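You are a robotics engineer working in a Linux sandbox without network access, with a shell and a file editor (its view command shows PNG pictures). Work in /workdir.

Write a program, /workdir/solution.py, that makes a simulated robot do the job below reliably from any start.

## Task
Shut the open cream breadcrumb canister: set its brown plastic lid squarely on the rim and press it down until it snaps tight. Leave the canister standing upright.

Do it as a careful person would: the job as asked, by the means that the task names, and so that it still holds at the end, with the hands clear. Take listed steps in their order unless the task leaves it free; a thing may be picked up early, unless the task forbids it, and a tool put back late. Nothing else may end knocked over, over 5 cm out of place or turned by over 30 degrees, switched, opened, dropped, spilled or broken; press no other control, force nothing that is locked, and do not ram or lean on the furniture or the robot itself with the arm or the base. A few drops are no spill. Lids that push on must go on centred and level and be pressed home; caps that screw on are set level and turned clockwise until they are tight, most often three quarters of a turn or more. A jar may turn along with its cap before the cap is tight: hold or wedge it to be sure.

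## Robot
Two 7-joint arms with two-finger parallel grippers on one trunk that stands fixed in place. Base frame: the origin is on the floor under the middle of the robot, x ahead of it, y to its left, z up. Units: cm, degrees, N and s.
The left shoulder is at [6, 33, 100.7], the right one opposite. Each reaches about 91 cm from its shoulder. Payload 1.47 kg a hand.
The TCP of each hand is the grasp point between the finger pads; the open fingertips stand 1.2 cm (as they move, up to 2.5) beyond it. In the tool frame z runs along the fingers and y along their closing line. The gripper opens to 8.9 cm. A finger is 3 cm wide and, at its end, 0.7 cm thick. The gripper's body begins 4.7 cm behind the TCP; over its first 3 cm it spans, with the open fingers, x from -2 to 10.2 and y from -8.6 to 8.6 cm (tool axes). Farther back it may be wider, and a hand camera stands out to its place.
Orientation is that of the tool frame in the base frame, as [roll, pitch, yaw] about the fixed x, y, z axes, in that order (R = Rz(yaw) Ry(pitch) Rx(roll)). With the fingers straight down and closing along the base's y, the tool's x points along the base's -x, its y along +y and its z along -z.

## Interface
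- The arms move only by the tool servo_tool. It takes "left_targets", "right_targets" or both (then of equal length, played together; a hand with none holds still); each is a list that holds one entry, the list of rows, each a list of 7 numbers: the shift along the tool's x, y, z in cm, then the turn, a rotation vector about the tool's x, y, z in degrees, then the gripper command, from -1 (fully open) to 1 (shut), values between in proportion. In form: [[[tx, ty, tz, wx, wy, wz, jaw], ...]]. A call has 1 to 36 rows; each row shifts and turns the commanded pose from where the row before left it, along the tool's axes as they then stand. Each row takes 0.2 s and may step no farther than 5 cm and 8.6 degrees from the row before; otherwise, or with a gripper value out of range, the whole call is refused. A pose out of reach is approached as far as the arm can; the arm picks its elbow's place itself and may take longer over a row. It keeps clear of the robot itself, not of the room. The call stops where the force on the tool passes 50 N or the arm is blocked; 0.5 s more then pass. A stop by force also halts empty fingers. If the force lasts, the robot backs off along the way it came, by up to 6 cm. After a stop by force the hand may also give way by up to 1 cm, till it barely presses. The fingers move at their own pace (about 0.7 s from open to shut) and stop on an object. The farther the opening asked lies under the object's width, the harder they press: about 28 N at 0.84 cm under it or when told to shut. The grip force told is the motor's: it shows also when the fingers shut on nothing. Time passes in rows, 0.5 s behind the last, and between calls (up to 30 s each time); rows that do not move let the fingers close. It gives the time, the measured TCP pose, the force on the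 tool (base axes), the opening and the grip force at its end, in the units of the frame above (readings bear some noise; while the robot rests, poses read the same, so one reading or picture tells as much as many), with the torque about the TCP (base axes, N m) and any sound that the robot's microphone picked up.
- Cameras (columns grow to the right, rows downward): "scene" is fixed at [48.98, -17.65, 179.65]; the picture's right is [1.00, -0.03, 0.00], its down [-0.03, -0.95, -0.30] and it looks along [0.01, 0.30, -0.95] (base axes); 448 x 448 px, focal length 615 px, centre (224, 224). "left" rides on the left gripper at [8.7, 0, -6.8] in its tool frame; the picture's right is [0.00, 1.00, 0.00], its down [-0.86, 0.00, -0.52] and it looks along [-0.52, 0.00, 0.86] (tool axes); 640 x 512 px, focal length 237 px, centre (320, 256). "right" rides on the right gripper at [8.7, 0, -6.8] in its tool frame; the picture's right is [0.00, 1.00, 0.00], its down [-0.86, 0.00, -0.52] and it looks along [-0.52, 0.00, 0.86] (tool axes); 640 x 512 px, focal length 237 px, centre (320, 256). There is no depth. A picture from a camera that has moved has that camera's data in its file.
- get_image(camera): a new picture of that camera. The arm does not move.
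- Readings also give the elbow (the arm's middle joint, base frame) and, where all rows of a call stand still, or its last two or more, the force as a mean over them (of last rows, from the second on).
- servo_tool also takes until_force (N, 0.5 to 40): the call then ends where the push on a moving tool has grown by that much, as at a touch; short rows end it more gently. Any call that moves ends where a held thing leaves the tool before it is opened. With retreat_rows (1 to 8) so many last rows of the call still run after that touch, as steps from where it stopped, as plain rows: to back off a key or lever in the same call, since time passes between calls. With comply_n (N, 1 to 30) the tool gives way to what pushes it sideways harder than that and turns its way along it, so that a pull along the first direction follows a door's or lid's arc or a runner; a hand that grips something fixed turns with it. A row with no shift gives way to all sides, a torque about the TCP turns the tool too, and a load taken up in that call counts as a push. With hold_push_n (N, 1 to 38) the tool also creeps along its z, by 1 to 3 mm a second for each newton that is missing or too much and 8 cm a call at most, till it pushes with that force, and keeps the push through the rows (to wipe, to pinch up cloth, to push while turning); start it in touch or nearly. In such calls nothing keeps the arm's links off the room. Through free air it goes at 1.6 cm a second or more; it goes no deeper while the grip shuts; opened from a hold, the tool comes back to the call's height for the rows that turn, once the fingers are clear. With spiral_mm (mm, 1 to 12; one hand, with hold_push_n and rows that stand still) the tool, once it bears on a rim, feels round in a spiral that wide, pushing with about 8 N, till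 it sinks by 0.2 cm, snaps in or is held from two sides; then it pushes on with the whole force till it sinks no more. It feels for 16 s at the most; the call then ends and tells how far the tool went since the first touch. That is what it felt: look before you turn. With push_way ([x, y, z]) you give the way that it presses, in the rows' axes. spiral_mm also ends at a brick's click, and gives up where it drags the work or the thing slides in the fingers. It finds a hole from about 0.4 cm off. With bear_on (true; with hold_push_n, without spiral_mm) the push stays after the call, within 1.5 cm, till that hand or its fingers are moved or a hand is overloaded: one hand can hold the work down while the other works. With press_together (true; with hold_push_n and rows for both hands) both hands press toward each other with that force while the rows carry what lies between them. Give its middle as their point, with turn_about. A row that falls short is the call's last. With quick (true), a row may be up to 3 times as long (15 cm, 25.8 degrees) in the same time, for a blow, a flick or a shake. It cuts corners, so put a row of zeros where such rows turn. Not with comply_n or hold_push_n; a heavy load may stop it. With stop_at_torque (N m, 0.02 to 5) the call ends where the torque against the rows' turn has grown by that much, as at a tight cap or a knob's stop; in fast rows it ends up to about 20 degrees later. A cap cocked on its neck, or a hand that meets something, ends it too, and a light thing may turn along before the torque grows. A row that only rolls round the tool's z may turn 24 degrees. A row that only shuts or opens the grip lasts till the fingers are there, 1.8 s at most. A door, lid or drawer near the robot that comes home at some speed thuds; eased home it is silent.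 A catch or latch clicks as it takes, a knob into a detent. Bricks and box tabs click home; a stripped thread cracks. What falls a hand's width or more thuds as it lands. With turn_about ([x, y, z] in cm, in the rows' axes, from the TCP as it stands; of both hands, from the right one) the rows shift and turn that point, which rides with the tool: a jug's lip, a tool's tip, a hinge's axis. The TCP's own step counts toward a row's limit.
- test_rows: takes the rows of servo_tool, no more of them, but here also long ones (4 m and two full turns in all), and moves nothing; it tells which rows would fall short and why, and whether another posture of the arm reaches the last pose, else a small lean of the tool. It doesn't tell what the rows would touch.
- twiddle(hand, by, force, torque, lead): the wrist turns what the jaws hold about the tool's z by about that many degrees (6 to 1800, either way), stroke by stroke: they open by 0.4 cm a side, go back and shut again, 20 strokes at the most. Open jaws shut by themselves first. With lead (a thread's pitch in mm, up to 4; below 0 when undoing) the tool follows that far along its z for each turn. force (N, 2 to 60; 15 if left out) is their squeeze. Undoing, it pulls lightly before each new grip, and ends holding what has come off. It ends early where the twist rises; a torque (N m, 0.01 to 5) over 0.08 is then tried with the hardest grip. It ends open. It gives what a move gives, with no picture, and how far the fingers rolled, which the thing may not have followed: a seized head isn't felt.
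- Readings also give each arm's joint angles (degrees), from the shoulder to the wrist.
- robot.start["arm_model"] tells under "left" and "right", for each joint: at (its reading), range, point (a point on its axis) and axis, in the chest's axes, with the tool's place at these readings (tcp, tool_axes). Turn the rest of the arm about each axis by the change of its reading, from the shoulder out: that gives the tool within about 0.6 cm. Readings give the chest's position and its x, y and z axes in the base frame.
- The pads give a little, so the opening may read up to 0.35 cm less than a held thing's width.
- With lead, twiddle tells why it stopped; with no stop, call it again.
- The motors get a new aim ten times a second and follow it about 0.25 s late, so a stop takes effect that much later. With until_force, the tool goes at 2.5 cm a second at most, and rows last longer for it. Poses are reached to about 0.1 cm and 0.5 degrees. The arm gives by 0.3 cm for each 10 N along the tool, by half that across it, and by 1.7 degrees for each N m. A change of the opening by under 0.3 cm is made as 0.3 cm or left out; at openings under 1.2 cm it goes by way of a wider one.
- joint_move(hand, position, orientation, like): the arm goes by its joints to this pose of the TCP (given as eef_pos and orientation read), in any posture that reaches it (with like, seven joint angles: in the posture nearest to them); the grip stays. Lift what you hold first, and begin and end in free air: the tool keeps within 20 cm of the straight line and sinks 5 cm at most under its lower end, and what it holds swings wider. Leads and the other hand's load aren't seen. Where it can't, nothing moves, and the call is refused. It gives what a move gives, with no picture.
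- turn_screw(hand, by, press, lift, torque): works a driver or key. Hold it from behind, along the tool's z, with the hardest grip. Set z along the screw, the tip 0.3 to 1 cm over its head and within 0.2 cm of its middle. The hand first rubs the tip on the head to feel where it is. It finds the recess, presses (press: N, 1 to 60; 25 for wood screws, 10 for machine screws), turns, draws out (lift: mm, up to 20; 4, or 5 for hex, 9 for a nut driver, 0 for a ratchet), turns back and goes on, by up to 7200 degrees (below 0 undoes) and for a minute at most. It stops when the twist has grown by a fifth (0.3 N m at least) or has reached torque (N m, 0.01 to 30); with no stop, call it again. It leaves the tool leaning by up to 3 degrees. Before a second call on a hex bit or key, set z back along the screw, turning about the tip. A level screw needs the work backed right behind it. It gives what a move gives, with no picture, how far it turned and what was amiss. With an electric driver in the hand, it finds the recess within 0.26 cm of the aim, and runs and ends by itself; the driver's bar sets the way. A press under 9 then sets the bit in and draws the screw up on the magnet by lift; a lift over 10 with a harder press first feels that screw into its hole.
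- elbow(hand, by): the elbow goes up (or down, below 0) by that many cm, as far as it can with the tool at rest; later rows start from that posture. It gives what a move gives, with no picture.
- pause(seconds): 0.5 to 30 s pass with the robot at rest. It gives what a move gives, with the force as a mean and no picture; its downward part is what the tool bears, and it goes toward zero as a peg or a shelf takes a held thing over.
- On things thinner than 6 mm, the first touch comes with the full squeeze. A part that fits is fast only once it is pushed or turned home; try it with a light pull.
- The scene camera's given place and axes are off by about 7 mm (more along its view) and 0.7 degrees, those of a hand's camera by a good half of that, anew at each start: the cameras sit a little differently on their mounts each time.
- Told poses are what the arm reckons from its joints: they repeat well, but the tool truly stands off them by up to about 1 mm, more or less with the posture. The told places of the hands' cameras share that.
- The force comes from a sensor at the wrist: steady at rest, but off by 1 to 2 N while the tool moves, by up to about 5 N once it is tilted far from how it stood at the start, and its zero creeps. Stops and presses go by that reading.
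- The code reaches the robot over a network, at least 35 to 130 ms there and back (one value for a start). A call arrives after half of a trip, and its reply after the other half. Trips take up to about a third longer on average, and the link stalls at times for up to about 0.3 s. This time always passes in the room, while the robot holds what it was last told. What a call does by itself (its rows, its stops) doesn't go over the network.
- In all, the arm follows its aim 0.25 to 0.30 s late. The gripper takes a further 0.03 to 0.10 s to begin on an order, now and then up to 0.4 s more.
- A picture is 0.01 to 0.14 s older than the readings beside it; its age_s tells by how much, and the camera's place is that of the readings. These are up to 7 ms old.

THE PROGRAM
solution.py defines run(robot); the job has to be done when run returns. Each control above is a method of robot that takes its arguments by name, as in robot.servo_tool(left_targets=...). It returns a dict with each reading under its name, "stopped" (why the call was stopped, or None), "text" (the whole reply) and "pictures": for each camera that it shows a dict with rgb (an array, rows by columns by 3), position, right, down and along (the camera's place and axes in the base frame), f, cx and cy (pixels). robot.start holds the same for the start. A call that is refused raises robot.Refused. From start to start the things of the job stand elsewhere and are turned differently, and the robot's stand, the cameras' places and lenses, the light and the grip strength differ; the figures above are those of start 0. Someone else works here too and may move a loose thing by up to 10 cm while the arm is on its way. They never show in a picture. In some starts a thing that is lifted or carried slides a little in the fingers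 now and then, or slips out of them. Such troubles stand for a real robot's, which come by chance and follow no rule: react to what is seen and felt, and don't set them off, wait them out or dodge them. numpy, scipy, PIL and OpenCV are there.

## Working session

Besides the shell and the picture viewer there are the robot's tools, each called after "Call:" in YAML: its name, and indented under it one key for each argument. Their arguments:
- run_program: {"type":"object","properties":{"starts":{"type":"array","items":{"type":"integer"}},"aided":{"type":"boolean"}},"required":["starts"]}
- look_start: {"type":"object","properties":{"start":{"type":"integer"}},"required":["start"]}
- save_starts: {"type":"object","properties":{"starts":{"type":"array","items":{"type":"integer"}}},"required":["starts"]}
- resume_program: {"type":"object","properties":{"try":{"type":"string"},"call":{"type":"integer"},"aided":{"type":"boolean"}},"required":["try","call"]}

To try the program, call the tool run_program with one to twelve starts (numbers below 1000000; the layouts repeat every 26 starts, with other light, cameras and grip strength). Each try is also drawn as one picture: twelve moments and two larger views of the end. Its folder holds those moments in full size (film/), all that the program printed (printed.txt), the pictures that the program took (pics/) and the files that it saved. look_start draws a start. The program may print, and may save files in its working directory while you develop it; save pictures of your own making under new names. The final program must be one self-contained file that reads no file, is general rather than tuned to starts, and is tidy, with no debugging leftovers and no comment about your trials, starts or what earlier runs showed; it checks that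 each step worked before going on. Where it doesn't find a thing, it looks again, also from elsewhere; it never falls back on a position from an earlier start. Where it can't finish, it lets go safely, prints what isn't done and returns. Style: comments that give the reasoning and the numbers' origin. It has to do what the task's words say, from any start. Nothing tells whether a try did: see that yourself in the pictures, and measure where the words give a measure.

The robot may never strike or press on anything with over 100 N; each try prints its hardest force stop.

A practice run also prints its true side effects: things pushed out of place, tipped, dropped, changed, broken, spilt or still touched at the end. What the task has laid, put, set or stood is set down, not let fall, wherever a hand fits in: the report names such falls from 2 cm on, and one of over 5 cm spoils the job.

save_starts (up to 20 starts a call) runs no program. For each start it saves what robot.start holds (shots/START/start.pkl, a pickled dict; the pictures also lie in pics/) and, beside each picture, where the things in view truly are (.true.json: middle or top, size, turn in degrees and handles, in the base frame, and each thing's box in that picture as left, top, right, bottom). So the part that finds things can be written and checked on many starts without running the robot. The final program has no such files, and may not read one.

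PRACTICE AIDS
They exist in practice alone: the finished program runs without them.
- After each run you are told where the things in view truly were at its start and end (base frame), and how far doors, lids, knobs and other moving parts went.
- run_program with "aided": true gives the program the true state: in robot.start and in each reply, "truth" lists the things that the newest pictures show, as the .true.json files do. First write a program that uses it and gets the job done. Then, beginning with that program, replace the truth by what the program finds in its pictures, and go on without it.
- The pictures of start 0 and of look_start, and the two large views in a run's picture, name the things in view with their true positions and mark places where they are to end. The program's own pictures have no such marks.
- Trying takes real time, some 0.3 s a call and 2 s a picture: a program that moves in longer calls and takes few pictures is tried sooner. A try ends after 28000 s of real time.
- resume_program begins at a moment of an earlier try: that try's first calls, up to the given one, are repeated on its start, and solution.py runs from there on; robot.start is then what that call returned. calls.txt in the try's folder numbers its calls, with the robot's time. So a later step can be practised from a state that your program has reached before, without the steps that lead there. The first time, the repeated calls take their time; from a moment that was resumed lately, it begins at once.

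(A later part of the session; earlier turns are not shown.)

View /workdir/dev/m.png

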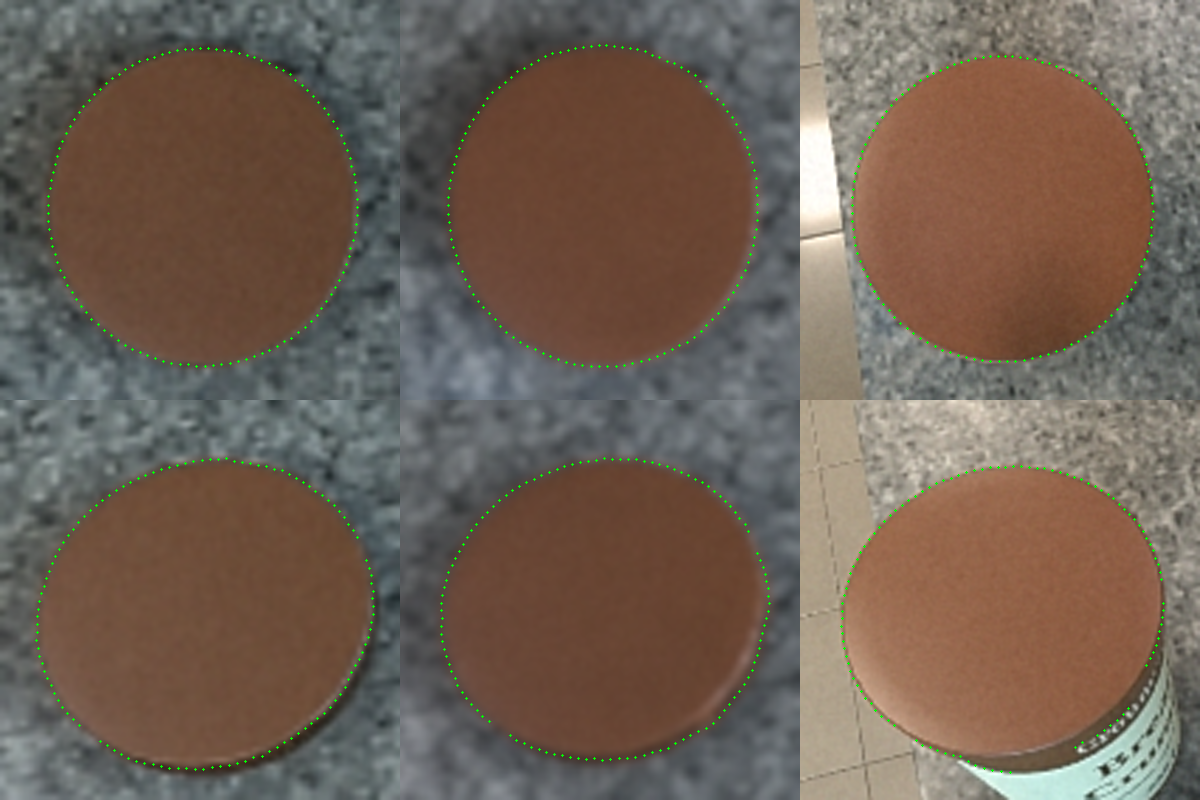

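```bash
cd /workdir && wc -l dev/core.py && sed -n 1,420p dev/core.py
```

```text
1009 dev/core.py
"""Shut the breadcrumb canister: set its lid squarely on the rim and press it until it snaps.

One hand does the job, leaning forward so that its camera looks straight down on what it holds.
It measures the rim, takes the lid by its side, lowers it into its seat, lets go and presses it
home with the shut fingertips. Units are cm, degrees and N, places are in the base frame, and
the place of the lid or the rim is the middle of its top.
"""
import copy

import cv2
import numpy as np
from scipy.ndimage import gaussian_filter1d, map_coordinates
from scipy.optimize import least_squares
from scipy.signal import fftconvolve
from scipy.spatial.transform import Rotation

UP = np.array([0.0, 0.0, 1.0])
LEVEL = Rotation.identity()

# The two things, as measured.
LID_R, LID_H = 4.41, 0.9    # radius of the lid's outline, and its height
CAN_R, CAN_H = 4.2, 12.0    # the canister's outer radius, and its height
RIM_R = 4.1                 # middle of the bright line that its 0.2 cm wall shows from above
SEAT = 0.5                  # a centred lid sinks this far over the rim before it is pressed

# The robot, from its description and its arm model.
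SHOULDER = {'left': np.array([6.0, 33.0, 100.7]), 'right': np.array([6.0, -33.0, 100.7])}
OPENING = 8.88
FINGER_HALF_WIDTH = 1.5
TIP_OPEN, TIP_SHUT = 1.29, 2.49     # how far the fingertips stand beyond the TCP
# Outline of the leaning hand below the rim's height, as (ahead, left) of the lid that it takes:
# camera, fingers, linkage (8.6 cm to each side), body and wrist, with the 3 cm that it slides in.
HAND_PLAN = np.float32([(3.2, 3.5), (1, 5.5), (-2.5, 8.6), (-13, 8.6), (-30, 6),
                        (-30, -6), (-13, -8.6), (-2.5, -8.6), (1, -5.5), (3.2, -3.5)])

# How far from its shoulder an arm works over the rim, by the hand's lean from straight down. At 45
# degrees the camera is right above a held lid, so that lean is taken wherever it reaches.
REACH = {45.0: 84.0, 57.0: 88.5}
HELD_WIDTH = 8.15   # the jaws read about 8.65 cm on the lid; below this they have lost it

TRAVEL = 6.0        # TCP over the rim in transit: 3 cm are left under the fingers or a held lid
HOVER = 1.0         # a carried lid passes this far over the rim, so that a slip is no real fall
GUARD = 8.0         # force that ends a move near things; the sensor is off by 2 N while moving
ROUNDS = 30         # a slip, a missed seat, a moved thing or turning the lid each take a round


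class Setback(Exception):
    """A step did not work; the job goes on from a fresh look."""


class GiveUp(Exception):
    """The job cannot be finished."""


# ------------------------------------------------------------------------------------ geometry

def level(v):
    """The horizontal part of a vector."""
    return np.array([v[0], v[1], 0.0])


def span(a, b):
    """Horizontal distance between two places."""
    return float(np.linalg.norm(level(a - b)))


def bearing(v):
    return float(np.degrees(np.arctan2(v[1], v[0])))


def heading(yaw):
    return np.array([np.cos(np.radians(yaw)), np.sin(np.radians(yaw)), 0.0])


def at_height(place, z):
    return np.array([place[0], place[1], z])


def ring(centre, radius, n=120):
    return centre + radius * np.array([heading(yaw) for yaw in np.arange(n) * 360 / n])


def tool_axes(yaw, lean, roll=0.0):
    """Fingers leaning from straight down toward `yaw`, closing level, with the camera on top."""
    return Rotation.from_euler('ZYZ', [yaw, 180 - lean, 180 + roll], degrees=True).as_matrix()


def straight_rows(start, end, step):
    """Rows from one pose (place, axes) to another, of at most `step` cm and 6 degrees each."""
    shift = end[0] - start[0]
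    turn = Rotation.from_matrix(start[1].T @ end[1]).as_rotvec(degrees=True)
    n = int(max(np.linalg.norm(shift) / step, np.linalg.norm(turn) / 6)) + 1
    frames = [start[1] @ Rotation.from_rotvec(turn * k / n, degrees=True).as_matrix()
              for k in range(n)]
    return [np.r_[frame.T @ shift, turn] / n for frame in frames]


def low_corner(lean, tip):
    """The lowest edge of the leaning fingers, as (ahead of, below) the TCP."""
    s, c = np.sin(np.radians(lean)), np.cos(np.radians(lean))
    return tip * s - FINGER_HALF_WIDTH * c, tip * c + FINGER_HALF_WIDTH * s


# -------------------------------------------------------------------------------------- vision

class View:
    """A picture with its camera; `mount` corrects the told camera by a shift and a turn."""

    def __init__(self, picture, mount=np.zeros(6)):
        rgb = picture['rgb'].astype(np.float32)
        # Most of the room is grey, so the median hue is the camera's colour cast.
        sample = rgb.reshape(-1, 3)[::7]
        self.rgb = rgb / np.median((sample + 1) / (sample.mean(1, keepdims=True) + 1), axis=0)
        self.size = np.array(rgb.shape[1::-1])
        self.f = picture['f']
        self.middle = np.array([picture['cx'], picture['cy']]) - 0.5
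        self.told_eye = np.array(picture['position'], float)
        self.told_axes = np.column_stack([picture[k] for k in ('right', 'down', 'along')])
        self.eye, self.axes = self.mounted(mount)

    def mounted(self, mount):
        turn = Rotation.from_rotvec(mount[3:], degrees=True).as_matrix()
        return self.told_eye + self.told_axes @ mount[:3], self.told_axes @ turn

    def remounted(self, place, mount):
        """Where a place measured in this view lies if the camera is mounted otherwise."""
        eye, axes = self.mounted(mount)
        return eye + axes @ np.linalg.solve(self.axes, place - self.eye)

    def untilted(self, centre, tilt):
        """This view of a world turned about `centre`, in which a thing with that tilt is level."""
        view, back = copy.copy(self), tilt.as_matrix().T
        view.eye, view.axes = centre + back @ (self.eye - centre), back @ self.axes
        return view

    def project(self, points):
        local = (points - self.eye) @ self.axes
        return self.middle + self.f * local[..., :2] / np.maximum(local[..., 2:], 1e-3)

    def on_plane(self, pixels, z):
        """Where the pixels' rays meet the level plane at height z."""
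        xy = (pixels - self.middle) / self.f
        rays = np.column_stack([xy, np.ones(len(xy))]) @ self.axes.T
        return self.eye + rays * (z - self.eye[2]) / np.minimum(rays[:, 2:], -1e-3)

    def colour(self, centre, *radii):
        """The median colour on level circles round a place."""
        pixels = self.project(np.vstack([ring(centre, radius, 36) for radius in radii]))
        u, v = np.clip(np.round(pixels), 0, self.size - 1).astype(int).T
        return np.median(self.rgb[v, u], axis=0)

    def hue(self, centre):
        """log(red / green) and log(green / blue) inside a circle of the things' size."""
        return -np.diff(np.log(self.colour(centre, 1.5, 2.5, 3.3) + 6))

    def trace(self, image, outline, reach, detector):
        """The pixels where `detector` answers best, within `reach` px across an outline."""
        pixels = self.project(outline)
        along = np.roll(pixels, -1, 0) - np.roll(pixels, 1, 0)
        along /= np.linalg.norm(along, axis=1, keepdims=True) + 1e-9
        across = along[:, ::-1] * [1, -1]
        across *= np.sign(np.sum(across * (pixels - pixels.mean(0))))
        steps = np.arange(-reach - 4, reach + 4.1, 0.25)     # 4 px more for the filters' ends
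        lines = pixels[:, None] + steps[:, None] * across[:, None]
        profiles = np.mean([map_coordinates(image, (lines + k * along[:, None]).T[::-1], order=1,
                                            mode='nearest').T for k in (-1.5, 0, 1.5)], axis=0)
        answer = detector(profiles)[:, 16:-16]
        best = answer.argmax(1)
        found = lines[np.arange(len(lines)), best + 16]
        good = (answer.max(1) > 1) & (best > 0) & (best < answer.shape[1] - 1)
        return found[good & np.all((found > 2) & (found < self.size - 3), axis=1)]


def fit_circle(views, centre, radius, depths, trace):
    """Fit a circle of known radius; its apparent size gives its height.

    In one view it is taken as level; with more, its tilt is fitted too. `depths` are the heights
    under the top at which the thing adds to its outline. Returns the middle, the tilt and the
    share of the outline that was found within 0.8 px.
    """
    def tilt(x):
        return Rotation.from_rotvec([*x[3:], 0], degrees=True) if len(x) > 3 else LEVEL

    def levelled(x):
        return [view.untilted(x[:3], tilt(x)) for view in views] if len(x) > 3 else views

    def misfit(x, traces, scales):
        misses = []
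        for view, pixels, scale in zip(levelled(x), traces, scales):
            radii = [np.linalg.norm(view.on_plane(pixels, x[2] - depth)[:, :2] - x[:2], axis=1)
                     for depth in depths]
            misses.append((np.min(radii, axis=0) - radius) * scale)
        return np.concatenate(misses)

    x = centre if len(views) == 1 else np.r_[centre, 0, 0]
    # The outline is sought in ever narrower bands, given as shares of the radius.
    for band in (0.16, 0.08, 0.04, 0.0) if len(views) == 1 else (0.16, 0.16, 0.08, 0.04, 0.0):
        distances = np.array([(x[:3] - view.eye) @ view.axes[:, 2] for view in views])
        if distances.min() < 5:
            return centre, LEVEL, 0.0
        scales = [view.f / distance for view, distance in zip(views, distances)]
        reach = max(2, round(band * radius * max(scales)))
        traces = [trace(view, x[:3], reach) for view in levelled(x)]
        if min(map(len, traces)) < 30:
            return centre, LEVEL, 0.0
        for soft in (reach / 3, 0.5):
            x = least_squares(misfit, x, args=(traces, scales), loss='cauchy', f_scale=soft).x
    return x[:3], tilt(x), np.sum(np.abs(misfit(x, traces, scales)) < 0.8) / 120 / len(views)


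def brown_blobs(view):
    """Rough places of the lid, were it one of the reddish brown patches in the picture."""
    r, g, b = np.moveaxis(np.log(cv2.GaussianBlur(view.rgb, (0, 0), 1.2) + 6), -1, 0)
    brown = (r - g) - 0.4 * np.abs(g - b)       # lid 0.25 to 0.45; floor, tray, crumbs below 0.15
    thinnest = cv2.getStructuringElement(cv2.MORPH_ELLIPSE, (13, 13))   # drops the label's bands
    for threshold in (0.2, 0.1, 0.3):
        mask = cv2.morphologyEx(np.uint8(brown > threshold), cv2.MORPH_OPEN, thinnest)
        for contour in cv2.findContours(mask, cv2.RETR_EXTERNAL, cv2.CHAIN_APPROX_NONE)[0]:
            if cv2.contourArea(contour) > 400:
                # A level circle stays a circle on any level plane; only its size changes.
                flat = view.on_plane(contour[:, 0].astype(float), view.eye[2] - 100) - view.eye
                (x, y), radius = cv2.minEnclosingCircle(np.float32(flat[:, :2]))
                yield view.eye + np.array([x, y, -100]) * LID_R / radius


def trace_lid(view, top, reach):
    """The lid's outline: where the picture ceases to be reddish."""
    outline = ring(top, LID_R)
    # Where the lid's side faces the camera, the outline is its lower edge.
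    outline[np.sum((outline - top) * (view.eye - outline), axis=1) > 0, 2] -= LID_H
    return view.trace(view.rgb[..., 0] - view.rgb[..., 1], outline, reach,
                      lambda profiles: -3 * gaussian_filter1d(profiles, 4, order=1))


def fit_lid(views, rough):
    return fit_circle(views, rough, LID_R, (0, LID_H / 2, LID_H), trace_lid)


def find_lid(view, guess=None):
    """The place of the lid, taken as level, or None."""
    best, best_share = None, 0.62
    for rough in ([] if guess is None else [guess]) + list(brown_blobs(view)):
        top, _, share = fit_lid([view], rough)
        red, yellow = view.hue(top)
        # The lid's red is 0.3 to 0.55; tomato red lies above 0.75.
        if share > best_share and max(0.15, 0.8 * yellow) < red < 0.7:
            best, best_share = top, share
        if best_share > 0.9:
            break
    return best


def shows_underside(view, lid):
    """The lid's top is evenly lit; inside its skirt it is a quarter darker than 1 cm farther in."""
    return view.colour(lid, 3.8, 3.95).sum() < 0.88 * view.colour(lid, 2.6, 2.9).sum()


def round_edges(view, cream, z):
    """Rough places of the rim: where edges close a circle of its size near height z."""
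    cell = 0.12
    corners = view.on_plane(view.size * np.array([(0, 0), (0, 1), (1, 0), (1, 1.0)]), z)[:, :2]
    sight = 1.6 * (view.eye[2] - z) + CAN_R     # beyond 58 degrees a circle is too flat to use
    low = np.maximum(corners.min(0), view.eye[:2] - sight)
    high = np.minimum(corners.max(0), view.eye[:2] + sight)
    if np.any(high - low < 2 * CAN_R):
        return
    x, y = np.meshgrid(np.arange(low[0], high[0], cell), np.arange(low[1], high[1], cell))
    pixels = np.float32(view.project(np.dstack([x, y, np.full_like(x, z)])))
    plan = cv2.remap(cream, pixels, None, cv2.INTER_LINEAR, borderMode=cv2.BORDER_REPLICATE)
    dy, dx = np.gradient(cv2.GaussianBlur(plan, (0, 0), 1.0))
    # Squaring the gradient drops its sign, so the score is 1 if all edges on the circle run along
    # it, whatever lies behind them, and near 0 on the speckled counter.
    edges = (dx + 1j * dy) ** 2 / (dx ** 2 + dy ** 2 + 1.5 ** 2)
    grid = np.arange(-45, 46) * cell
    offset = grid + 1j * grid[:, None]
    sizes = (0.86, 0.93, 1.0, 1.07, 1.14)       # the height may be some cm off
    scores = []
    for size in sizes:
        band = np.exp(-0.5 * ((np.abs(offset) - size * RIM_R) / 0.18) ** 2)
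        kernel = band * np.exp(-2j * np.angle(offset)) / band.sum()
        scores.append(fftconvolve(edges, kernel, mode='same').real)
    scores = np.array(scores)
    for _ in range(5):
        k, i, j = np.unravel_index(scores.argmax(), scores.shape)
        if scores[k, i, j] < 0.3:
            return
        yield view.eye + (np.array([x[i, j], y[i, j], z]) - view.eye) / sizes[k]
        scores[:, np.hypot(x - x[i, j], y - y[i, j]) < 2.5] = 0


def find_rim(view, z):
    """The place of the open canister's rim, which is expected near height z, or None."""
    if view.eye[2] < z + 8:
        return None
    r, g, b = np.moveaxis(view.rgb, -1, 0)
    bright = (r + g - b) / 2

    def trace(view, top, reach):
        return view.trace(bright, ring(top, RIM_R), reach,
                          lambda p: gaussian_filter1d(p, 2.5) - gaussian_filter1d(p, 6))

    for rough in round_edges(view, bright - 0.3 * b, z):
        top, _, share = fit_circle([view], rough, RIM_R, (0,), trace)
        red, yellow = view.hue(top)
        # Inner wall and crumbs are yellowish (0.25 to 0.45) with little red, unlike the lid.
        if share > 0.55 and abs(top[2] - z) < 5 and yellow > max(0.1, 1.2 * red):
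            return top
    return None


def fit_mount(rim_sightings, lid_touch=None):
    """How the hand's camera sits on its mount, from several views of the rim.

    Only the right mount puts the rim in one place in all views. They leave the shift along the
    fingers open; a sighting of the lid with its height as found by touch settles that.
    Returns the mount and the largest disagreement that is left between the views.
    """
    def misses(x):
        return np.array([view.remounted(rim, x[:6]) - x[6:] for view, rim in rim_sightings])

    def errors(x):
        # Each term is divided by its spread: the mount is off by about 0.4 cm and 0.4 degrees,
        # and a circle's size tells its height less well than its outline tells its middle.
        terms = [x[:6] / 0.4, (misses(x) / [0.03, 0.03, 0.08]).ravel()]
        if lid_touch:
            view, lid, z = lid_touch
            terms.append([(view.remounted(lid, x[:6])[2] - z) / 0.06])
        return np.concatenate(terms)

    x = least_squares(errors, np.r_[np.zeros(6), rim_sightings[-1][1]]).x
    return x[:6], np.abs(misses(x)[:, :2]).max()


# ----------------------------------------------------------------------------------------- arms

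class Senses:
    """The robot's newest readings and the sounds heard so far, shared by both arms."""

    def __init__(self, reading):
        self.reading = reading
        self.heard = ''


class Arm:
    """One arm with its hand and camera."""

    def __init__(self, robot, side, senses):
        self.robot, self.side, self.senses = robot, side, senses
        self.shoulder = SHOULDER[side]
        self.jaw = -1.0
        self.lean = min(REACH)
        self.leaning = False        # it starts with its fingers straight down
        self.mount = np.zeros(6)
        self.height_doubt = 1.3     # how far off its camera may be about heights

    def read(self, name):
        return np.array(self.senses.reading[f'{self.side}_{name}'], float)

    @property
    def place(self):
        return self.read('eef_pos')

    @property
    def axes(self):
        return Rotation.from_euler('xyz', self.read('orientation'), degrees=True).as_matrix()

    def call(self, control, **arguments):
        """Run a control, note what it tells, and return why it was stopped, if it was."""
        try:
            reply = control(**arguments)
        except self.robot.Refused as refusal:
            raise Setback(f'a move was refused ({refusal})') from None
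        self.senses.reading = reply
        self.senses.heard += str(reply.get('heard', ''))
        return reply['stopped']

    def play(self, rows, **options):
        for i in range(0, len(rows), 36):
            options[f'{self.side}_targets'] = [[[*map(float, row), self.jaw]
                                                for row in rows[i:i + 36]]]
            stopped = self.call(self.robot.servo_tool, **options)
            if stopped:
                return stopped
        return None

    def look(self):
        # The arm still creeps by half a millimetre when a move returns.
        self.call(self.robot.pause, seconds=0.5)
        return View(self.robot.get_image(camera=self.side)['pictures'][self.side], self.mount)

    def load(self):
        """The downward force that the resting hand bears, with the sensor's offset in it."""
        self.call(self.robot.pause, seconds=1.0)
        return -self.read('wrist_force')[2]

    def set_opening(self, width):
        self.jaw = 1 - 2 * width / OPENING
        self.play([np.zeros(6)])

    def outward(self, place):
        """The yaw that keeps the whole arm in one upright plane through its shoulder."""
        return bearing(place - self.shoulder)

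    def head_for(self, place, axes, step, corner=None, **options):
        """Go straight toward a pose, or by way of a corner, where a still row lets the arm catch up.

        Rows count from the measured pose, so errors don't add up.
        """
        start, rows = (self.place, self.axes), []
        if corner is not None:
            rows = straight_rows(start, (corner, self.axes), step) + [np.zeros(6)]
            start = corner, self.axes
        return self.play(rows + straight_rows(start, (place, axes), step), **options)

    def go(self, place, axes=None, step=3.0, within=0.4, guarded=False):
        """Go to a pose, by default leaning outward, and make sure that the hand got there."""
        axes = tool_axes(self.outward(place), self.lean) if axes is None else axes
        options = {'until_force': GUARD} if guarded else {}
        for _ in range(4):
            stopped = self.head_for(place, axes, step, **options)
```

```bash
cd /workdir && sed -n 420,1009p dev/core.py
```

```text
            stopped = self.head_for(place, axes, step, **options)
            if stopped:
                raise Setback(f'a move was stopped ({stopped})')
            miss = np.linalg.norm(self.place - place)
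            skew = np.degrees(Rotation.from_matrix(self.axes.T @ axes).magnitude())
            if miss < within and skew < 1:
                return
        if miss > within + 0.2 or skew > 2:
            raise Setback(f'the {self.side} hand stays {miss:.1f} cm short of a pose')

    def touch_down(self, z, axes, step):
        """Sink toward height z until something is touched; tells whether it was."""
        return bool(self.head_for(at_height(self.place, z), axes, step, until_force=2))

    def rise(self, z):
        """Straight up to at least height z; after a push the first move only takes the load off."""
        for _ in range(3):
            if self.place[2] < z - 0.5:
                self.head_for(at_height(self.place, z), self.axes, 1.0)

    def swing_to(self, place):
        """Reach a leaning pose by the joints, elbow up, where straight moves are followed best."""
        def angle(a, b, facing):
            return np.degrees(np.arccos(np.clip((a * a + b * b - facing ** 2) / (2 * a * b), -1, 1)))

        # From the arm model: the wrist lies 24.67 cm behind the TCP and 7.6 cm off its axis; upper
        # arm and forearm are 29.77 and 35.11 cm long, and cranked by 10.16 and 12.75 degrees.
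        s, c = np.sin(np.radians(self.lean)), np.cos(np.radians(self.lean))
        out = span(place, self.shoulder) - 24.67 * s - 7.6 * c
        up = place[2] - self.shoulder[2] + 24.67 * c - 7.6 * s
        upper, fore, chord = 29.77, 35.11, np.hypot(out, up)
        lift = np.degrees(np.arctan2(out, up)) - angle(upper, chord, fore) - 10.16
        bend = 180 - angle(upper, fore, chord) + 10.16 + 12.75
        yaw = self.outward(place)
        joints = np.array([yaw if self.side == 'right' else -yaw, lift, 0, bend, 0,
                           180 - self.lean - lift - bend, 0])
        angles = Rotation.from_matrix(tool_axes(yaw, self.lean)).as_euler('xyz', degrees=True)
        stopped = self.call(self.robot.joint_move, hand=self.side, position=place.tolist(),
                            orientation=angles.tolist(), like=joints.tolist())
        self.leaning = True
        if stopped:
            raise Setback(f'a move was stopped ({stopped})')

    def hover(self, place, z):
        """Bring the camera, which is 2 cm ahead of the TCP, as nearly over a place as it goes."""
        # The arm reaches less far higher up, and cannot fold up closer than 36 cm.
        reach = REACH[self.lean] - 0.4 * (z - self.shoulder[2])
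        distance = np.clip(span(place, self.shoulder) - 2, 36, reach)
        self.go(at_height(self.shoulder + distance * heading(self.outward(place)), z))

    def park(self):
        """High in front of its own shoulder: clear of the counter, the other arm and the view."""
        sign = np.sign(self.shoulder[1])
        place = self.shoulder + [29, 7 * sign, 23]
        if self.leaning:
            self.rise(place[2] - 8)
            self.swing_to(place)
        else:
            self.head_for(place, tool_axes(180 + 35 * sign, 0), 3.0)


# ------------------------------------------------------------------------------------------ job

class Job:
    def __init__(self, robot):
        self.robot = robot
        self.senses = Senses(robot.start)
        self.arms = [Arm(robot, side, self.senses) for side in SHOULDER]
        self.arm = None             # the arm that does the job
        self.rim = self.lid = None  # where they were last seen
        self.tilt = LEVEL           # the lid's
        self.upside_down = False
        self.home = None            # where the lid was first found: free counter for certain
        self.missed_at = None       # where the lid lay when it last could not be taken
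        self.rim_sightings = []     # the views that fix the working hand's camera
        self.held = None            # the lid's place in the tool's frame while it is held
        self.grip_lean = None       # the hand's lean at which the held lid is level
        self.pressed = False        # whether the lid was pressed since it was last set down

    def on_canister(self):
        return self.lid[2] > self.rim[2] - 2

    def seated(self):
        """In its seat the lid is level and SEAT lower than on the rim; cocked, it tilts 3 degrees."""
        return (self.on_canister() and self.lid[2] < self.rim[2] + LID_H - SEAT / 2
                and np.degrees(self.tilt.magnitude()) < 2.5 and not self.upside_down)

    # Finding the things

    def scene(self):
        return View(self.robot.get_image(camera='scene')['pictures']['scene'])

    def first_views(self):
        """The pictures at hand, then the scene with the arms aside, then each hand from above."""
        for camera in ('scene', 'left', 'right'):
            yield View(self.robot.start['pictures'][camera])
        for arm in self.arms:
            arm.park()
        yield self.scene()
        for arm in self.arms:
            for yaw in (0, -35 * np.sign(arm.shoulder[1])):
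                arm.swing_to(arm.shoulder + 52 * heading(yaw) + 23 * UP)
                yield arm.look()
            arm.park()

    def survey(self):
        """Find both things roughly. The lid lies on the counter and so tells the rim's height."""
        views = []
        for view in self.first_views():
            views.append(view)
            if self.lid is None:
                self.lid = self.home = find_lid(view)
            while views and self.lid is not None:
                self.rim = find_rim(views.pop(0), self.lid[2] - LID_H + CAN_H)
                if self.rim is not None:
                    return
        raise GiveUp('the lid was not found' if self.lid is None else 'the canister was not found')

    def search(self, find, last, name):
        """Look for a thing from over its last place, then from higher up and from all round it."""
        arm = self.arm
        stations = [(last, TRAVEL + 2), (last, TRAVEL + 8)]
        stations += [(place, TRAVEL + 8) for place in ring(last, 16, 5)]
        arm.rise(self.rim[2] + TRAVEL)
        for place, height in stations + [(None, None)]:
            if place is not None:
                arm.hover(place, self.rim[2] + height)
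            view = self.scene() if place is None else arm.look()
            found = find(view)
            if found is not None:
                return found, view
        raise GiveUp(f'the {name} is no longer to be found')

    def search_rim(self, last):
        return self.search(lambda view: find_rim(view, self.rim[2]), last, 'canister')[0]

    def locate_lid(self):
        """See from right above the lid which side is up, and with a slanting view how it tilts."""
        def find(view):
            lid = find_lid(view)
            return lid if lid is not None and -CAN_H - 3 < lid[2] - self.rim[2] < 4 else None

        arm = self.arm
        for _ in range(3):
            last = self.lid
            self.lid, above = self.search(find, last, 'lid')
            if span(last, self.lid) < 4:
                break
        self.upside_down = shows_underside(above, self.lid)
        # About 30 degrees off upright, and from a little to one side, which needs less room.
        way = heading(arm.outward(self.lid) + 30)
        arm.hover(self.lid - 0.55 * (above.eye[2] - self.lid[2]) * way, self.rim[2] + TRAVEL)
        self.lid, self.tilt, share = fit_lid([above, arm.look()], self.lid)
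        if share < 0.6:
            raise Setback('the two views of the lid disagree')
        if not self.on_canister() and np.degrees(self.tilt.magnitude()) < 5:
            self.tilt = LEVEL       # from this far the tilt is good to 2 degrees: it lies flat
        if self.seated() or (self.on_canister() and span(self.lid, self.rim) > CAN_R):
            self.rim = at_height(self.lid, self.rim[2])     # the lid shows where the canister is

    def stand_off(self):
        """The TCP's place from which the rim shows beside a held lid.

        It lies toward the lid's first place, so over the counter; 11 cm off, so that the lid
        hides none of the rim; and at most 65 degrees round from behind, or a finger would.
        """
        outward = self.arm.outward(self.rim)
        side = np.clip((bearing(self.rim - self.home) - outward + 180) % 360 - 180, -65, 65)
        return self.rim - heading(outward) - 11 * heading(outward + side) + 4.5 * UP

    def measure_rim(self):
        """Measure the rim; the first time from five poses, which gives the camera's true mount.

        The last pose is the one in which the lid is to be set on, so that what error is left in
        the camera and the arm is the same for the rim and for the held lid, and cancels.
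        """
        arm = self.arm
        self.rim = self.search_rim(self.rim)
        if span(self.rim, arm.shoulder) > REACH[arm.lean]:
            raise Setback('the canister stands too far for this hand')
        outward = arm.outward(self.rim)
        ahead = heading(outward)
        poses = [(self.rim - 8 * ahead + 13 * UP, None),
                 (self.rim - 2.5 * ahead + 8 * UP, tool_axes(outward, arm.lean, 35)),
                 (self.rim - 2.5 * ahead + 8 * UP, tool_axes(outward, arm.lean, -35)),
                 (self.stand_off(), None),
                 (self.rim - ahead + 4.5 * UP, None)]
        sightings = []
        for place, axes in poses[-1:] if self.rim_sightings else poses:
            arm.go(place, axes)
            view = arm.look()
            rim = find_rim(view, self.rim[2])
            if rim is None or span(rim, self.rim) > 2:
                raise Setback('the canister is not where it was')
            sightings.append((view, rim))
        if not self.rim_sightings:
            mount, disagreement = fit_mount(sightings)
            if disagreement > 0.15:
                raise Setback('the views of the rim disagree')
            arm.mount, self.rim_sightings = mount, sightings
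        self.rim = view.remounted(rim, arm.mount)

    def see_lid(self, tolerance):
        """Measure the lid anew, at its known tilt; it has to be about where it is expected."""
        view = self.arm.look()
        lid = find_lid(view.untilted(self.lid, self.tilt), self.lid)
        if lid is None or span(lid, self.lid) > tolerance or abs(lid[2] - self.lid[2]) > 1.5:
            raise Setback('the lid is not where it should be')
        self.lid = self.lid + self.tilt.apply(lid - self.lid)
        return view

    # Choosing an arm and keeping it clear of the canister

    def clearance(self, place, yaw):
        """The room between the canister and a hand that holds the lid at a place beside it."""
        x, y, _ = span(self.rim, place) * heading(bearing(self.rim - place) - yaw)
        return -cv2.pointPolygonTest(HAND_PLAN, (float(x), float(y)), True) - CAN_R

    def wrist_turn(self, arm, *places):
        """The least turn from outward that keeps the hand clear at these places, or None."""
        for turn in sorted(range(-90, 91, 5), key=abs):
            if self.on_canister() or all(
                    self.clearance(place, arm.outward(places[0]) + turn) > 0.8 for place in places):
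                return turn
        return None

    def furthest(self, way, limit):
        """How far the lid can be carried along a way while it and the hand stay 1.5 cm clear."""
        for distance in np.arange(0, limit, 0.5):
            place = self.lid + (distance + 0.5) * way
            if min(self.clearance(place, self.arm.outward(place)),
                   span(place, self.rim) - LID_R - CAN_R) < 1.5:
                return distance
        return limit

    def best_arm(self):
        """The arm that reaches both things with the least stretch and turn, and its lean."""
        options = []
        for arm in self.arms:
            stretch = max(span(self.lid, arm.shoulder), span(self.rim, arm.shoulder))
            turn = self.wrist_turn(arm, self.lid)
            leans = [lean for lean in REACH if lean >= arm.lean and stretch < REACH[lean]]
            if leans:
                cost = (120 if turn is None else abs(turn)) + 0.2 * stretch + 3 * max(stretch - 76, 0)
                options.append((cost - 35 * (arm is self.arm), arm, min(leans)))
        if not options:
            raise GiveUp('no hand reaches both the lid and the canister')
        return min(options, key=lambda option: option[0])[1:]

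    def change_arm(self):
        """Bring the best arm over the counter, unless it is there; tells whether it had to."""
        arm, lean = self.best_arm()
        if (arm, lean) == (self.arm, arm.lean):
            return False
        for other in self.arms:
            if other is not arm:
                other.park()
        arm.rise(self.rim[2] + 13)
        arm.lean = lean
        self.arm, self.rim_sightings, arm.height_doubt = arm, [], 1.3
        arm.swing_to(at_height(self.lid - 6 * heading(arm.outward(self.lid)), self.rim[2] + 13))
        return True

    # Taking and leaving the lid

    def feel_counter(self, view, axes):
        """Touch the counter behind the lid; its height completes the camera's mount."""
        arm = self.arm
        lid_over_tcp = LID_H - low_corner(self.grip_lean, TIP_OPEN)[1]
        if not arm.touch_down(self.lid[2] - lid_over_tcp - arm.height_doubt - 0.2, axes, 0.12):
            raise Setback('the fingers found no counter behind the lid')
        top = arm.place[2] + lid_over_tcp
        if top > self.lid[2] + arm.height_doubt:
            raise Setback('the fingers touched something higher than the counter')
        mount, _ = fit_mount(self.rim_sightings, (view, self.lid, top))
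        rim_view, rim = self.rim_sightings[-1]
        self.rim = self.rim + rim_view.remounted(rim, mount) - rim_view.remounted(rim, arm.mount)
        self.lid = at_height(view.remounted(self.lid, mount), top)
        arm.mount = mount

    def pick(self, lean):
        """Take the lid by its side, with the hand tilted as the lid is.

        The lid is as wide as the open jaws, so they cannot come down over it. They slide in
        from behind, just above its lower edge, until they are nearly at its widest, and squeeze.
        """
        arm = self.arm
        self.grip_lean, self.missed_at = lean, self.lid
        yaw = arm.outward(self.lid) + self.wrist_turn(arm, self.lid)
        axes = self.tilt.as_matrix() @ tool_axes(yaw, lean)
        corner_ahead, corner_below = low_corner(lean, TIP_OPEN)
        gap = 0.15                  # the tips come 0.06 cm lower as they close on the lid
        # The pads meet the lid's top edge 0.45 cm short of its middle, where it is 8.85 cm wide.
        lead = corner_ahead + (LID_H - gap) / np.tan(np.radians(lean)) + 0.45

        def grip_place(back=0.0):
            offset = (corner_below + gap - LID_H) * UP - (lead + back) * heading(yaw)
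            return self.lid + self.tilt.apply(offset)

        arm.go(at_height(grip_place(3), self.rim[2] + TRAVEL), axes)
        arm.go(grip_place(3) + 2.5 * UP, axes, guarded=True)
        view = self.see_lid(1.0)
        if not self.on_canister():
            self.feel_counter(view, axes)
        arm.go(grip_place(2.5), axes, step=0.5, within=0.1, guarded=self.on_canister())
        arm.go(grip_place(), axes, step=0.3, within=0.1, guarded=True)
        self.see_lid(0.7)
        # Well under the lid's width for the full squeeze, but not shut: the tips would grow
        # by 1.2 cm into the counter if the lid got away.
        arm.set_opening(7.6)
        if arm.read('width') < 8.45:
            raise Setback('the grip on the lid is too shallow')
        self.held = arm.axes.T @ (self.lid - arm.place)
        self.see_held()
        self.tilt, self.missed_at, arm.height_doubt = LEVEL, None, 0.4

    def check_grip(self):
        arm = self.arm
        self.lid = arm.place + arm.axes @ self.held
        if arm.read('width') < HELD_WIDTH:
            raise Setback('the lid has slipped out of the fingers')

    def see_held(self):
        """Check that the lid is still held, and see where, as it may slide in the fingers."""
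        self.check_grip()
        view = self.see_lid(1.5)
        self.held = self.arm.axes.T @ (self.lid - self.arm.place)
        return view

    def holding(self, lid):
        """The hand's pose that holds the lid level at a place."""
        axes = tool_axes(self.arm.outward(lid), self.grip_lean)
        return lid - axes @ self.held, axes

    def let_go(self):
        """Open, back out the way the fingers came in, and rise."""
        arm = self.arm
        if self.held is not None:
            self.lid, self.held = arm.place + arm.axes @ self.held, None
        arm.set_opening(OPENING)
        behind = arm.place - 3 * heading(bearing(arm.axes[:, 2])) + 0.3 * UP
        if arm.place[2] < self.rim[2] + 4:
            arm.head_for(behind, arm.axes, 0.3, until_force=GUARD)
        arm.rise(self.rim[2] + TRAVEL)

    def clear_hand(self):
        """After a setback: lay a held lid on the counter, and lift the open hand clear."""
        arm = self.arm
        if arm is None:
            return
        if self.held is not None and arm.read('width') > HELD_WIDTH:
            self.check_grip()
            if self.on_canister():
                arm.rise(self.rim[2] + 4.5)
                arm.go(*self.holding(at_height(self.home, self.lid[2] + 1)))
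            axes = tool_axes(bearing(arm.axes[:, 2]), self.grip_lean)
            arm.go(arm.place + 0.5 * UP, axes)
            arm.touch_down(self.rim[2] - CAN_H, axes, 0.3)
        self.let_go()

    # Setting the lid on

    def canister_unmoved(self):
        """Whether the scene camera, which is good to 2 cm, shows it where it was measured."""
        rim = find_rim(self.scene(), self.rim[2])
        return rim is not None and span(rim, self.rim) < 2.5

    def carry(self):
        """Bring the lid over the rim, and keep it no higher than it must be, in case it slips.

        It stays a finger's width over the counter as far as the canister, and goes up and across
        in one move.
        """
        arm = self.arm
        if not self.on_canister():
            way = heading(bearing(self.rim - self.lid))
            distance = self.furthest(way, span(self.rim, self.lid))
            if distance > 2:
                place, axes = self.holding(self.lid + distance * way + 2 * UP)
                arm.head_for(place, axes, 1.5, corner=arm.place + 2 * UP)
                self.check_grip()
        place, axes = self.holding(self.rim + (LID_H + HOVER) * UP)
        arm.head_for(place, axes, 3.5, corner=at_height(arm.place, place[2] + 0.4))
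        self.check_grip()

    def check_rim(self):
        """With the lid in hand, see from beside the canister where it now stands."""
        arm = self.arm
        for _ in range(4):
            arm.rise(self.rim[2] + 4.5)
            if span(self.rim, arm.shoulder) > REACH[arm.lean]:
                raise Setback('the canister stands too far for this hand')
            arm.go(self.stand_off(), tool_axes(arm.outward(self.stand_off()), self.grip_lean))
            rim = find_rim(self.see_held(), self.rim[2])
            if rim is None:
                rim = self.search_rim(self.stand_off())
            shift = span(rim, self.rim)
            # From the side the rim is measured to about 0.05 cm, from above to half of that.
            if shift > 0.1:
                self.rim = at_height(rim, self.rim[2])
            if shift < 0.5:
                arm.go(*self.holding(self.rim + (LID_H + HOVER + 0.4) * UP))
                return
        raise Setback('the canister does not stay in one place')

    def try_seat(self, offset):
        """Centre the lid just over the rim and lower it; tells whether it sank into its seat."""
        arm = self.arm
        gap = 0.4
        over = self.rim + offset + (LID_H + gap) * UP
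        for _ in range(4):
            arm.go(*self.holding(over), step=0.3, within=0.1, guarded=True)
            self.see_held()
            if span(self.lid, over) < 0.04:
                break
        # Slowly, as the stop comes 0.25 s late and the grip is slight.
        touched = arm.touch_down(arm.place[2] - gap - SEAT - 0.5, self.holding(over)[1], 0.05)
        self.check_grip()
        return touched and self.seated()

    def place_lid(self):
        if self.on_canister() or self.canister_unmoved():
            self.carry()
        else:
            self.check_rim()
        # The skirt has 0.13 cm of play on each side; six tries 0.2 cm round cover twice that.
        for tries, offset in enumerate([np.zeros(3), np.zeros(3), *ring(np.zeros(3), 0.2, 6)]):
            if tries == 1:
                self.check_rim()
            self.arm.rise(self.rim[2] + 3)
            if self.try_seat(offset):
                self.let_go()
                return
        raise Setback('the lid does not sink into its seat')

    # Righting a lid that has fallen badly

    def fingertips_on_lid(self, spot, yaw):
        """Set the shut fingertips' lowest edge on a spot of the lid's top."""
        arm = self.arm
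        axes = tool_axes(yaw, arm.lean)
        corner_ahead, corner_below = low_corner(arm.lean, TIP_SHUT)
        contact = spot - corner_ahead * heading(yaw) + corner_below * UP
        arm.go(at_height(contact, self.rim[2] + TRAVEL), axes)
        arm.set_opening(0)
        arm.go(contact + 1.5 * UP, axes, guarded=True)
        if not arm.touch_down(contact[2] - LID_H - 0.8, axes, 0.1):
            raise Setback('the lid was not under the fingers')

    def drag(self, wish):
        """Slide the lid up to 6 cm over the counter, as nearly along `wish` as there is room."""
        arm = self.arm
        for swerve in sorted(range(-90, 91, 30), key=abs):
            way = heading(bearing(wish) + swerve)
            shift = min(6, np.linalg.norm(level(wish))) * way
            spot = self.lid + self.tilt.apply(2.3 * way)    # pulled by its front, it follows
            turn = self.wrist_turn(arm, spot, spot + shift)
            if turn is not None and span(self.lid + shift / 4, self.rim) > min(
                    span(self.lid, self.rim), LID_R + CAN_R + 4):
                break
        else:
            raise GiveUp('the lid lies where no hand gets at it')
        self.fingertips_on_lid(spot, arm.outward(spot) + turn)
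        arm.head_for(arm.place + shift, arm.axes, 0.3, hold_push_n=4,
                     push_way=(arm.axes.T @ -UP).tolist())
        self.lid, self.missed_at = self.lid + shift, None
        arm.rise(self.rim[2] + TRAVEL)
        arm.set_opening(OPENING)

    def turn_over(self):
        """Stand an upturned lid on its edge, a little past upright, and let it tip over.

        Rolling a leaning hand half round turns the lid by the sum of its leans before and after:
        60 and 50 degrees, at which the lid's edge is still lower than the hand's camera.
        """
        arm = self.arm
        self.pick(60)
        yaw = bearing(arm.axes[:, 2])
        # It tips back toward the hand, so it is stood up ahead of where it lay.
        stand = self.lid + self.furthest(heading(yaw), 3.5) * heading(yaw)
        arm.go(arm.place + (LID_R + 2) * UP, tool_axes(yaw, 50), step=2.0)
        # The camera swings round on the side away from the canister.
        roll = np.copysign(160, (self.rim - self.lid) @ heading(yaw + 90))
        arm.play([np.r_[np.zeros(5), roll / 8]] * 8)
        self.check_grip()
        axes = tool_axes(yaw, 50, roll)
        arm.go(at_height(stand, self.lid[2]) - axes @ self.held, axes, step=1.0, guarded=True)
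        arm.touch_down(arm.place[2] - 4, axes, 0.15)
        self.lid, self.held = arm.place + arm.axes @ self.held, None
        arm.set_opening(OPENING)
        arm.rise(self.rim[2] + TRAVEL + 4)

    def free_lid(self):
        """Drag or turn a lid that cannot be taken as it lies; tells whether it had to."""
        if self.on_canister():
            return False
        away = heading(bearing(self.home - self.rim))
        free_place = self.rim + max(span(self.home, self.rim), 15) * away
        turn = self.wrist_turn(self.arm, self.lid)
        cramped = turn is None or abs(turn) > (15 if self.upside_down else 45)
        missed = self.missed_at is not None and span(self.missed_at, self.lid) < 2.5
        if self.tilt is not LEVEL:      # it leans on something: downhill is away from that
            self.drag(6 * heading(bearing(self.tilt.apply(UP))))
        elif (cramped or missed) and span(free_place, self.lid) > 1.5:
            self.drag(free_place - self.lid)
        elif turn is None:
            self.drag(6 * away)
        elif self.upside_down:
            self.turn_over()
        else:
            return False
        return True

    # Pressing it home

    def press(self):
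        """Press the middle of the seated lid with the shut fingertips until it snaps."""
        arm = self.arm
        self.fingertips_on_lid(self.lid, arm.outward(self.lid))
        for force in (25, 35):      # push fits take 30 N at most, and the sensor may be 5 N off
            arm.play([np.zeros(6)] * 6, hold_push_n=force, push_way=(arm.axes.T @ -UP).tolist())
            if 'snap' in self.senses.heard:
                break
        self.pressed = True
        arm.rise(self.rim[2] + TRAVEL)
        arm.set_opening(OPENING)

    def canister_hangs_on(self, free_load):
        """A light pull on the gripped lid: if it is fast, the hand bears the canister's weight."""
        arm = self.arm
        start, axes = arm.place, arm.axes
        arm.go(start + 0.8 * UP, axes, step=0.1)
        if arm.load() - free_load < 0.8:
            return False
        arm.touch_down(start[2] - 0.1, axes, 0.05)
        return True

    def one_round(self):
        """Take the job a step on from whatever state it is in; tells whether it is done."""
        self.change_arm()
        self.locate_lid()
        if self.seated() and not self.pressed:
            self.press()
            return False
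        if self.seated() and 'snap' in self.senses.heard:
            return True
        if not self.on_canister():
            self.measure_rim()
        if self.change_arm() or self.free_lid():
            return False
        maybe_fast = self.pressed and self.on_canister()
        free_load = self.arm.load() if maybe_fast else None
        # A lid that tilts away from the hand must not cost it its lean, and with that its reach.
        self.pick(self.arm.lean + np.degrees(self.tilt.magnitude()))
        if maybe_fast and self.canister_hangs_on(free_load):
            self.let_go()
            return True
        self.pressed, self.senses.heard = False, ''
        self.place_lid()
        return False

    def do(self):
        self.survey()
        troubled = False
        for _ in range(ROUNDS):
            try:
                if troubled:
                    self.clear_hand()
                troubled = False
                if self.one_round():
                    return
            except Setback as setback:
                print(f'Starting over, as {setback}.')
                troubled = True
        raise GiveUp(f'the lid was not snapped tight in {ROUNDS} rounds')


def run(robot):
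    job = Job(robot)
    try:
        job.do()
        print('Done: the lid is snapped tight and the canister stands upright.')
    except (GiveUp, Setback) as reason:
        print(f'Not done: the canister is not shut, as {reason}.')
    try:
        job.clear_hand()
        if job.arm is not None:
            job.arm.park()
    except Setback as reason:
        print(f'The hand could not be drawn back, as {reason}.')
```

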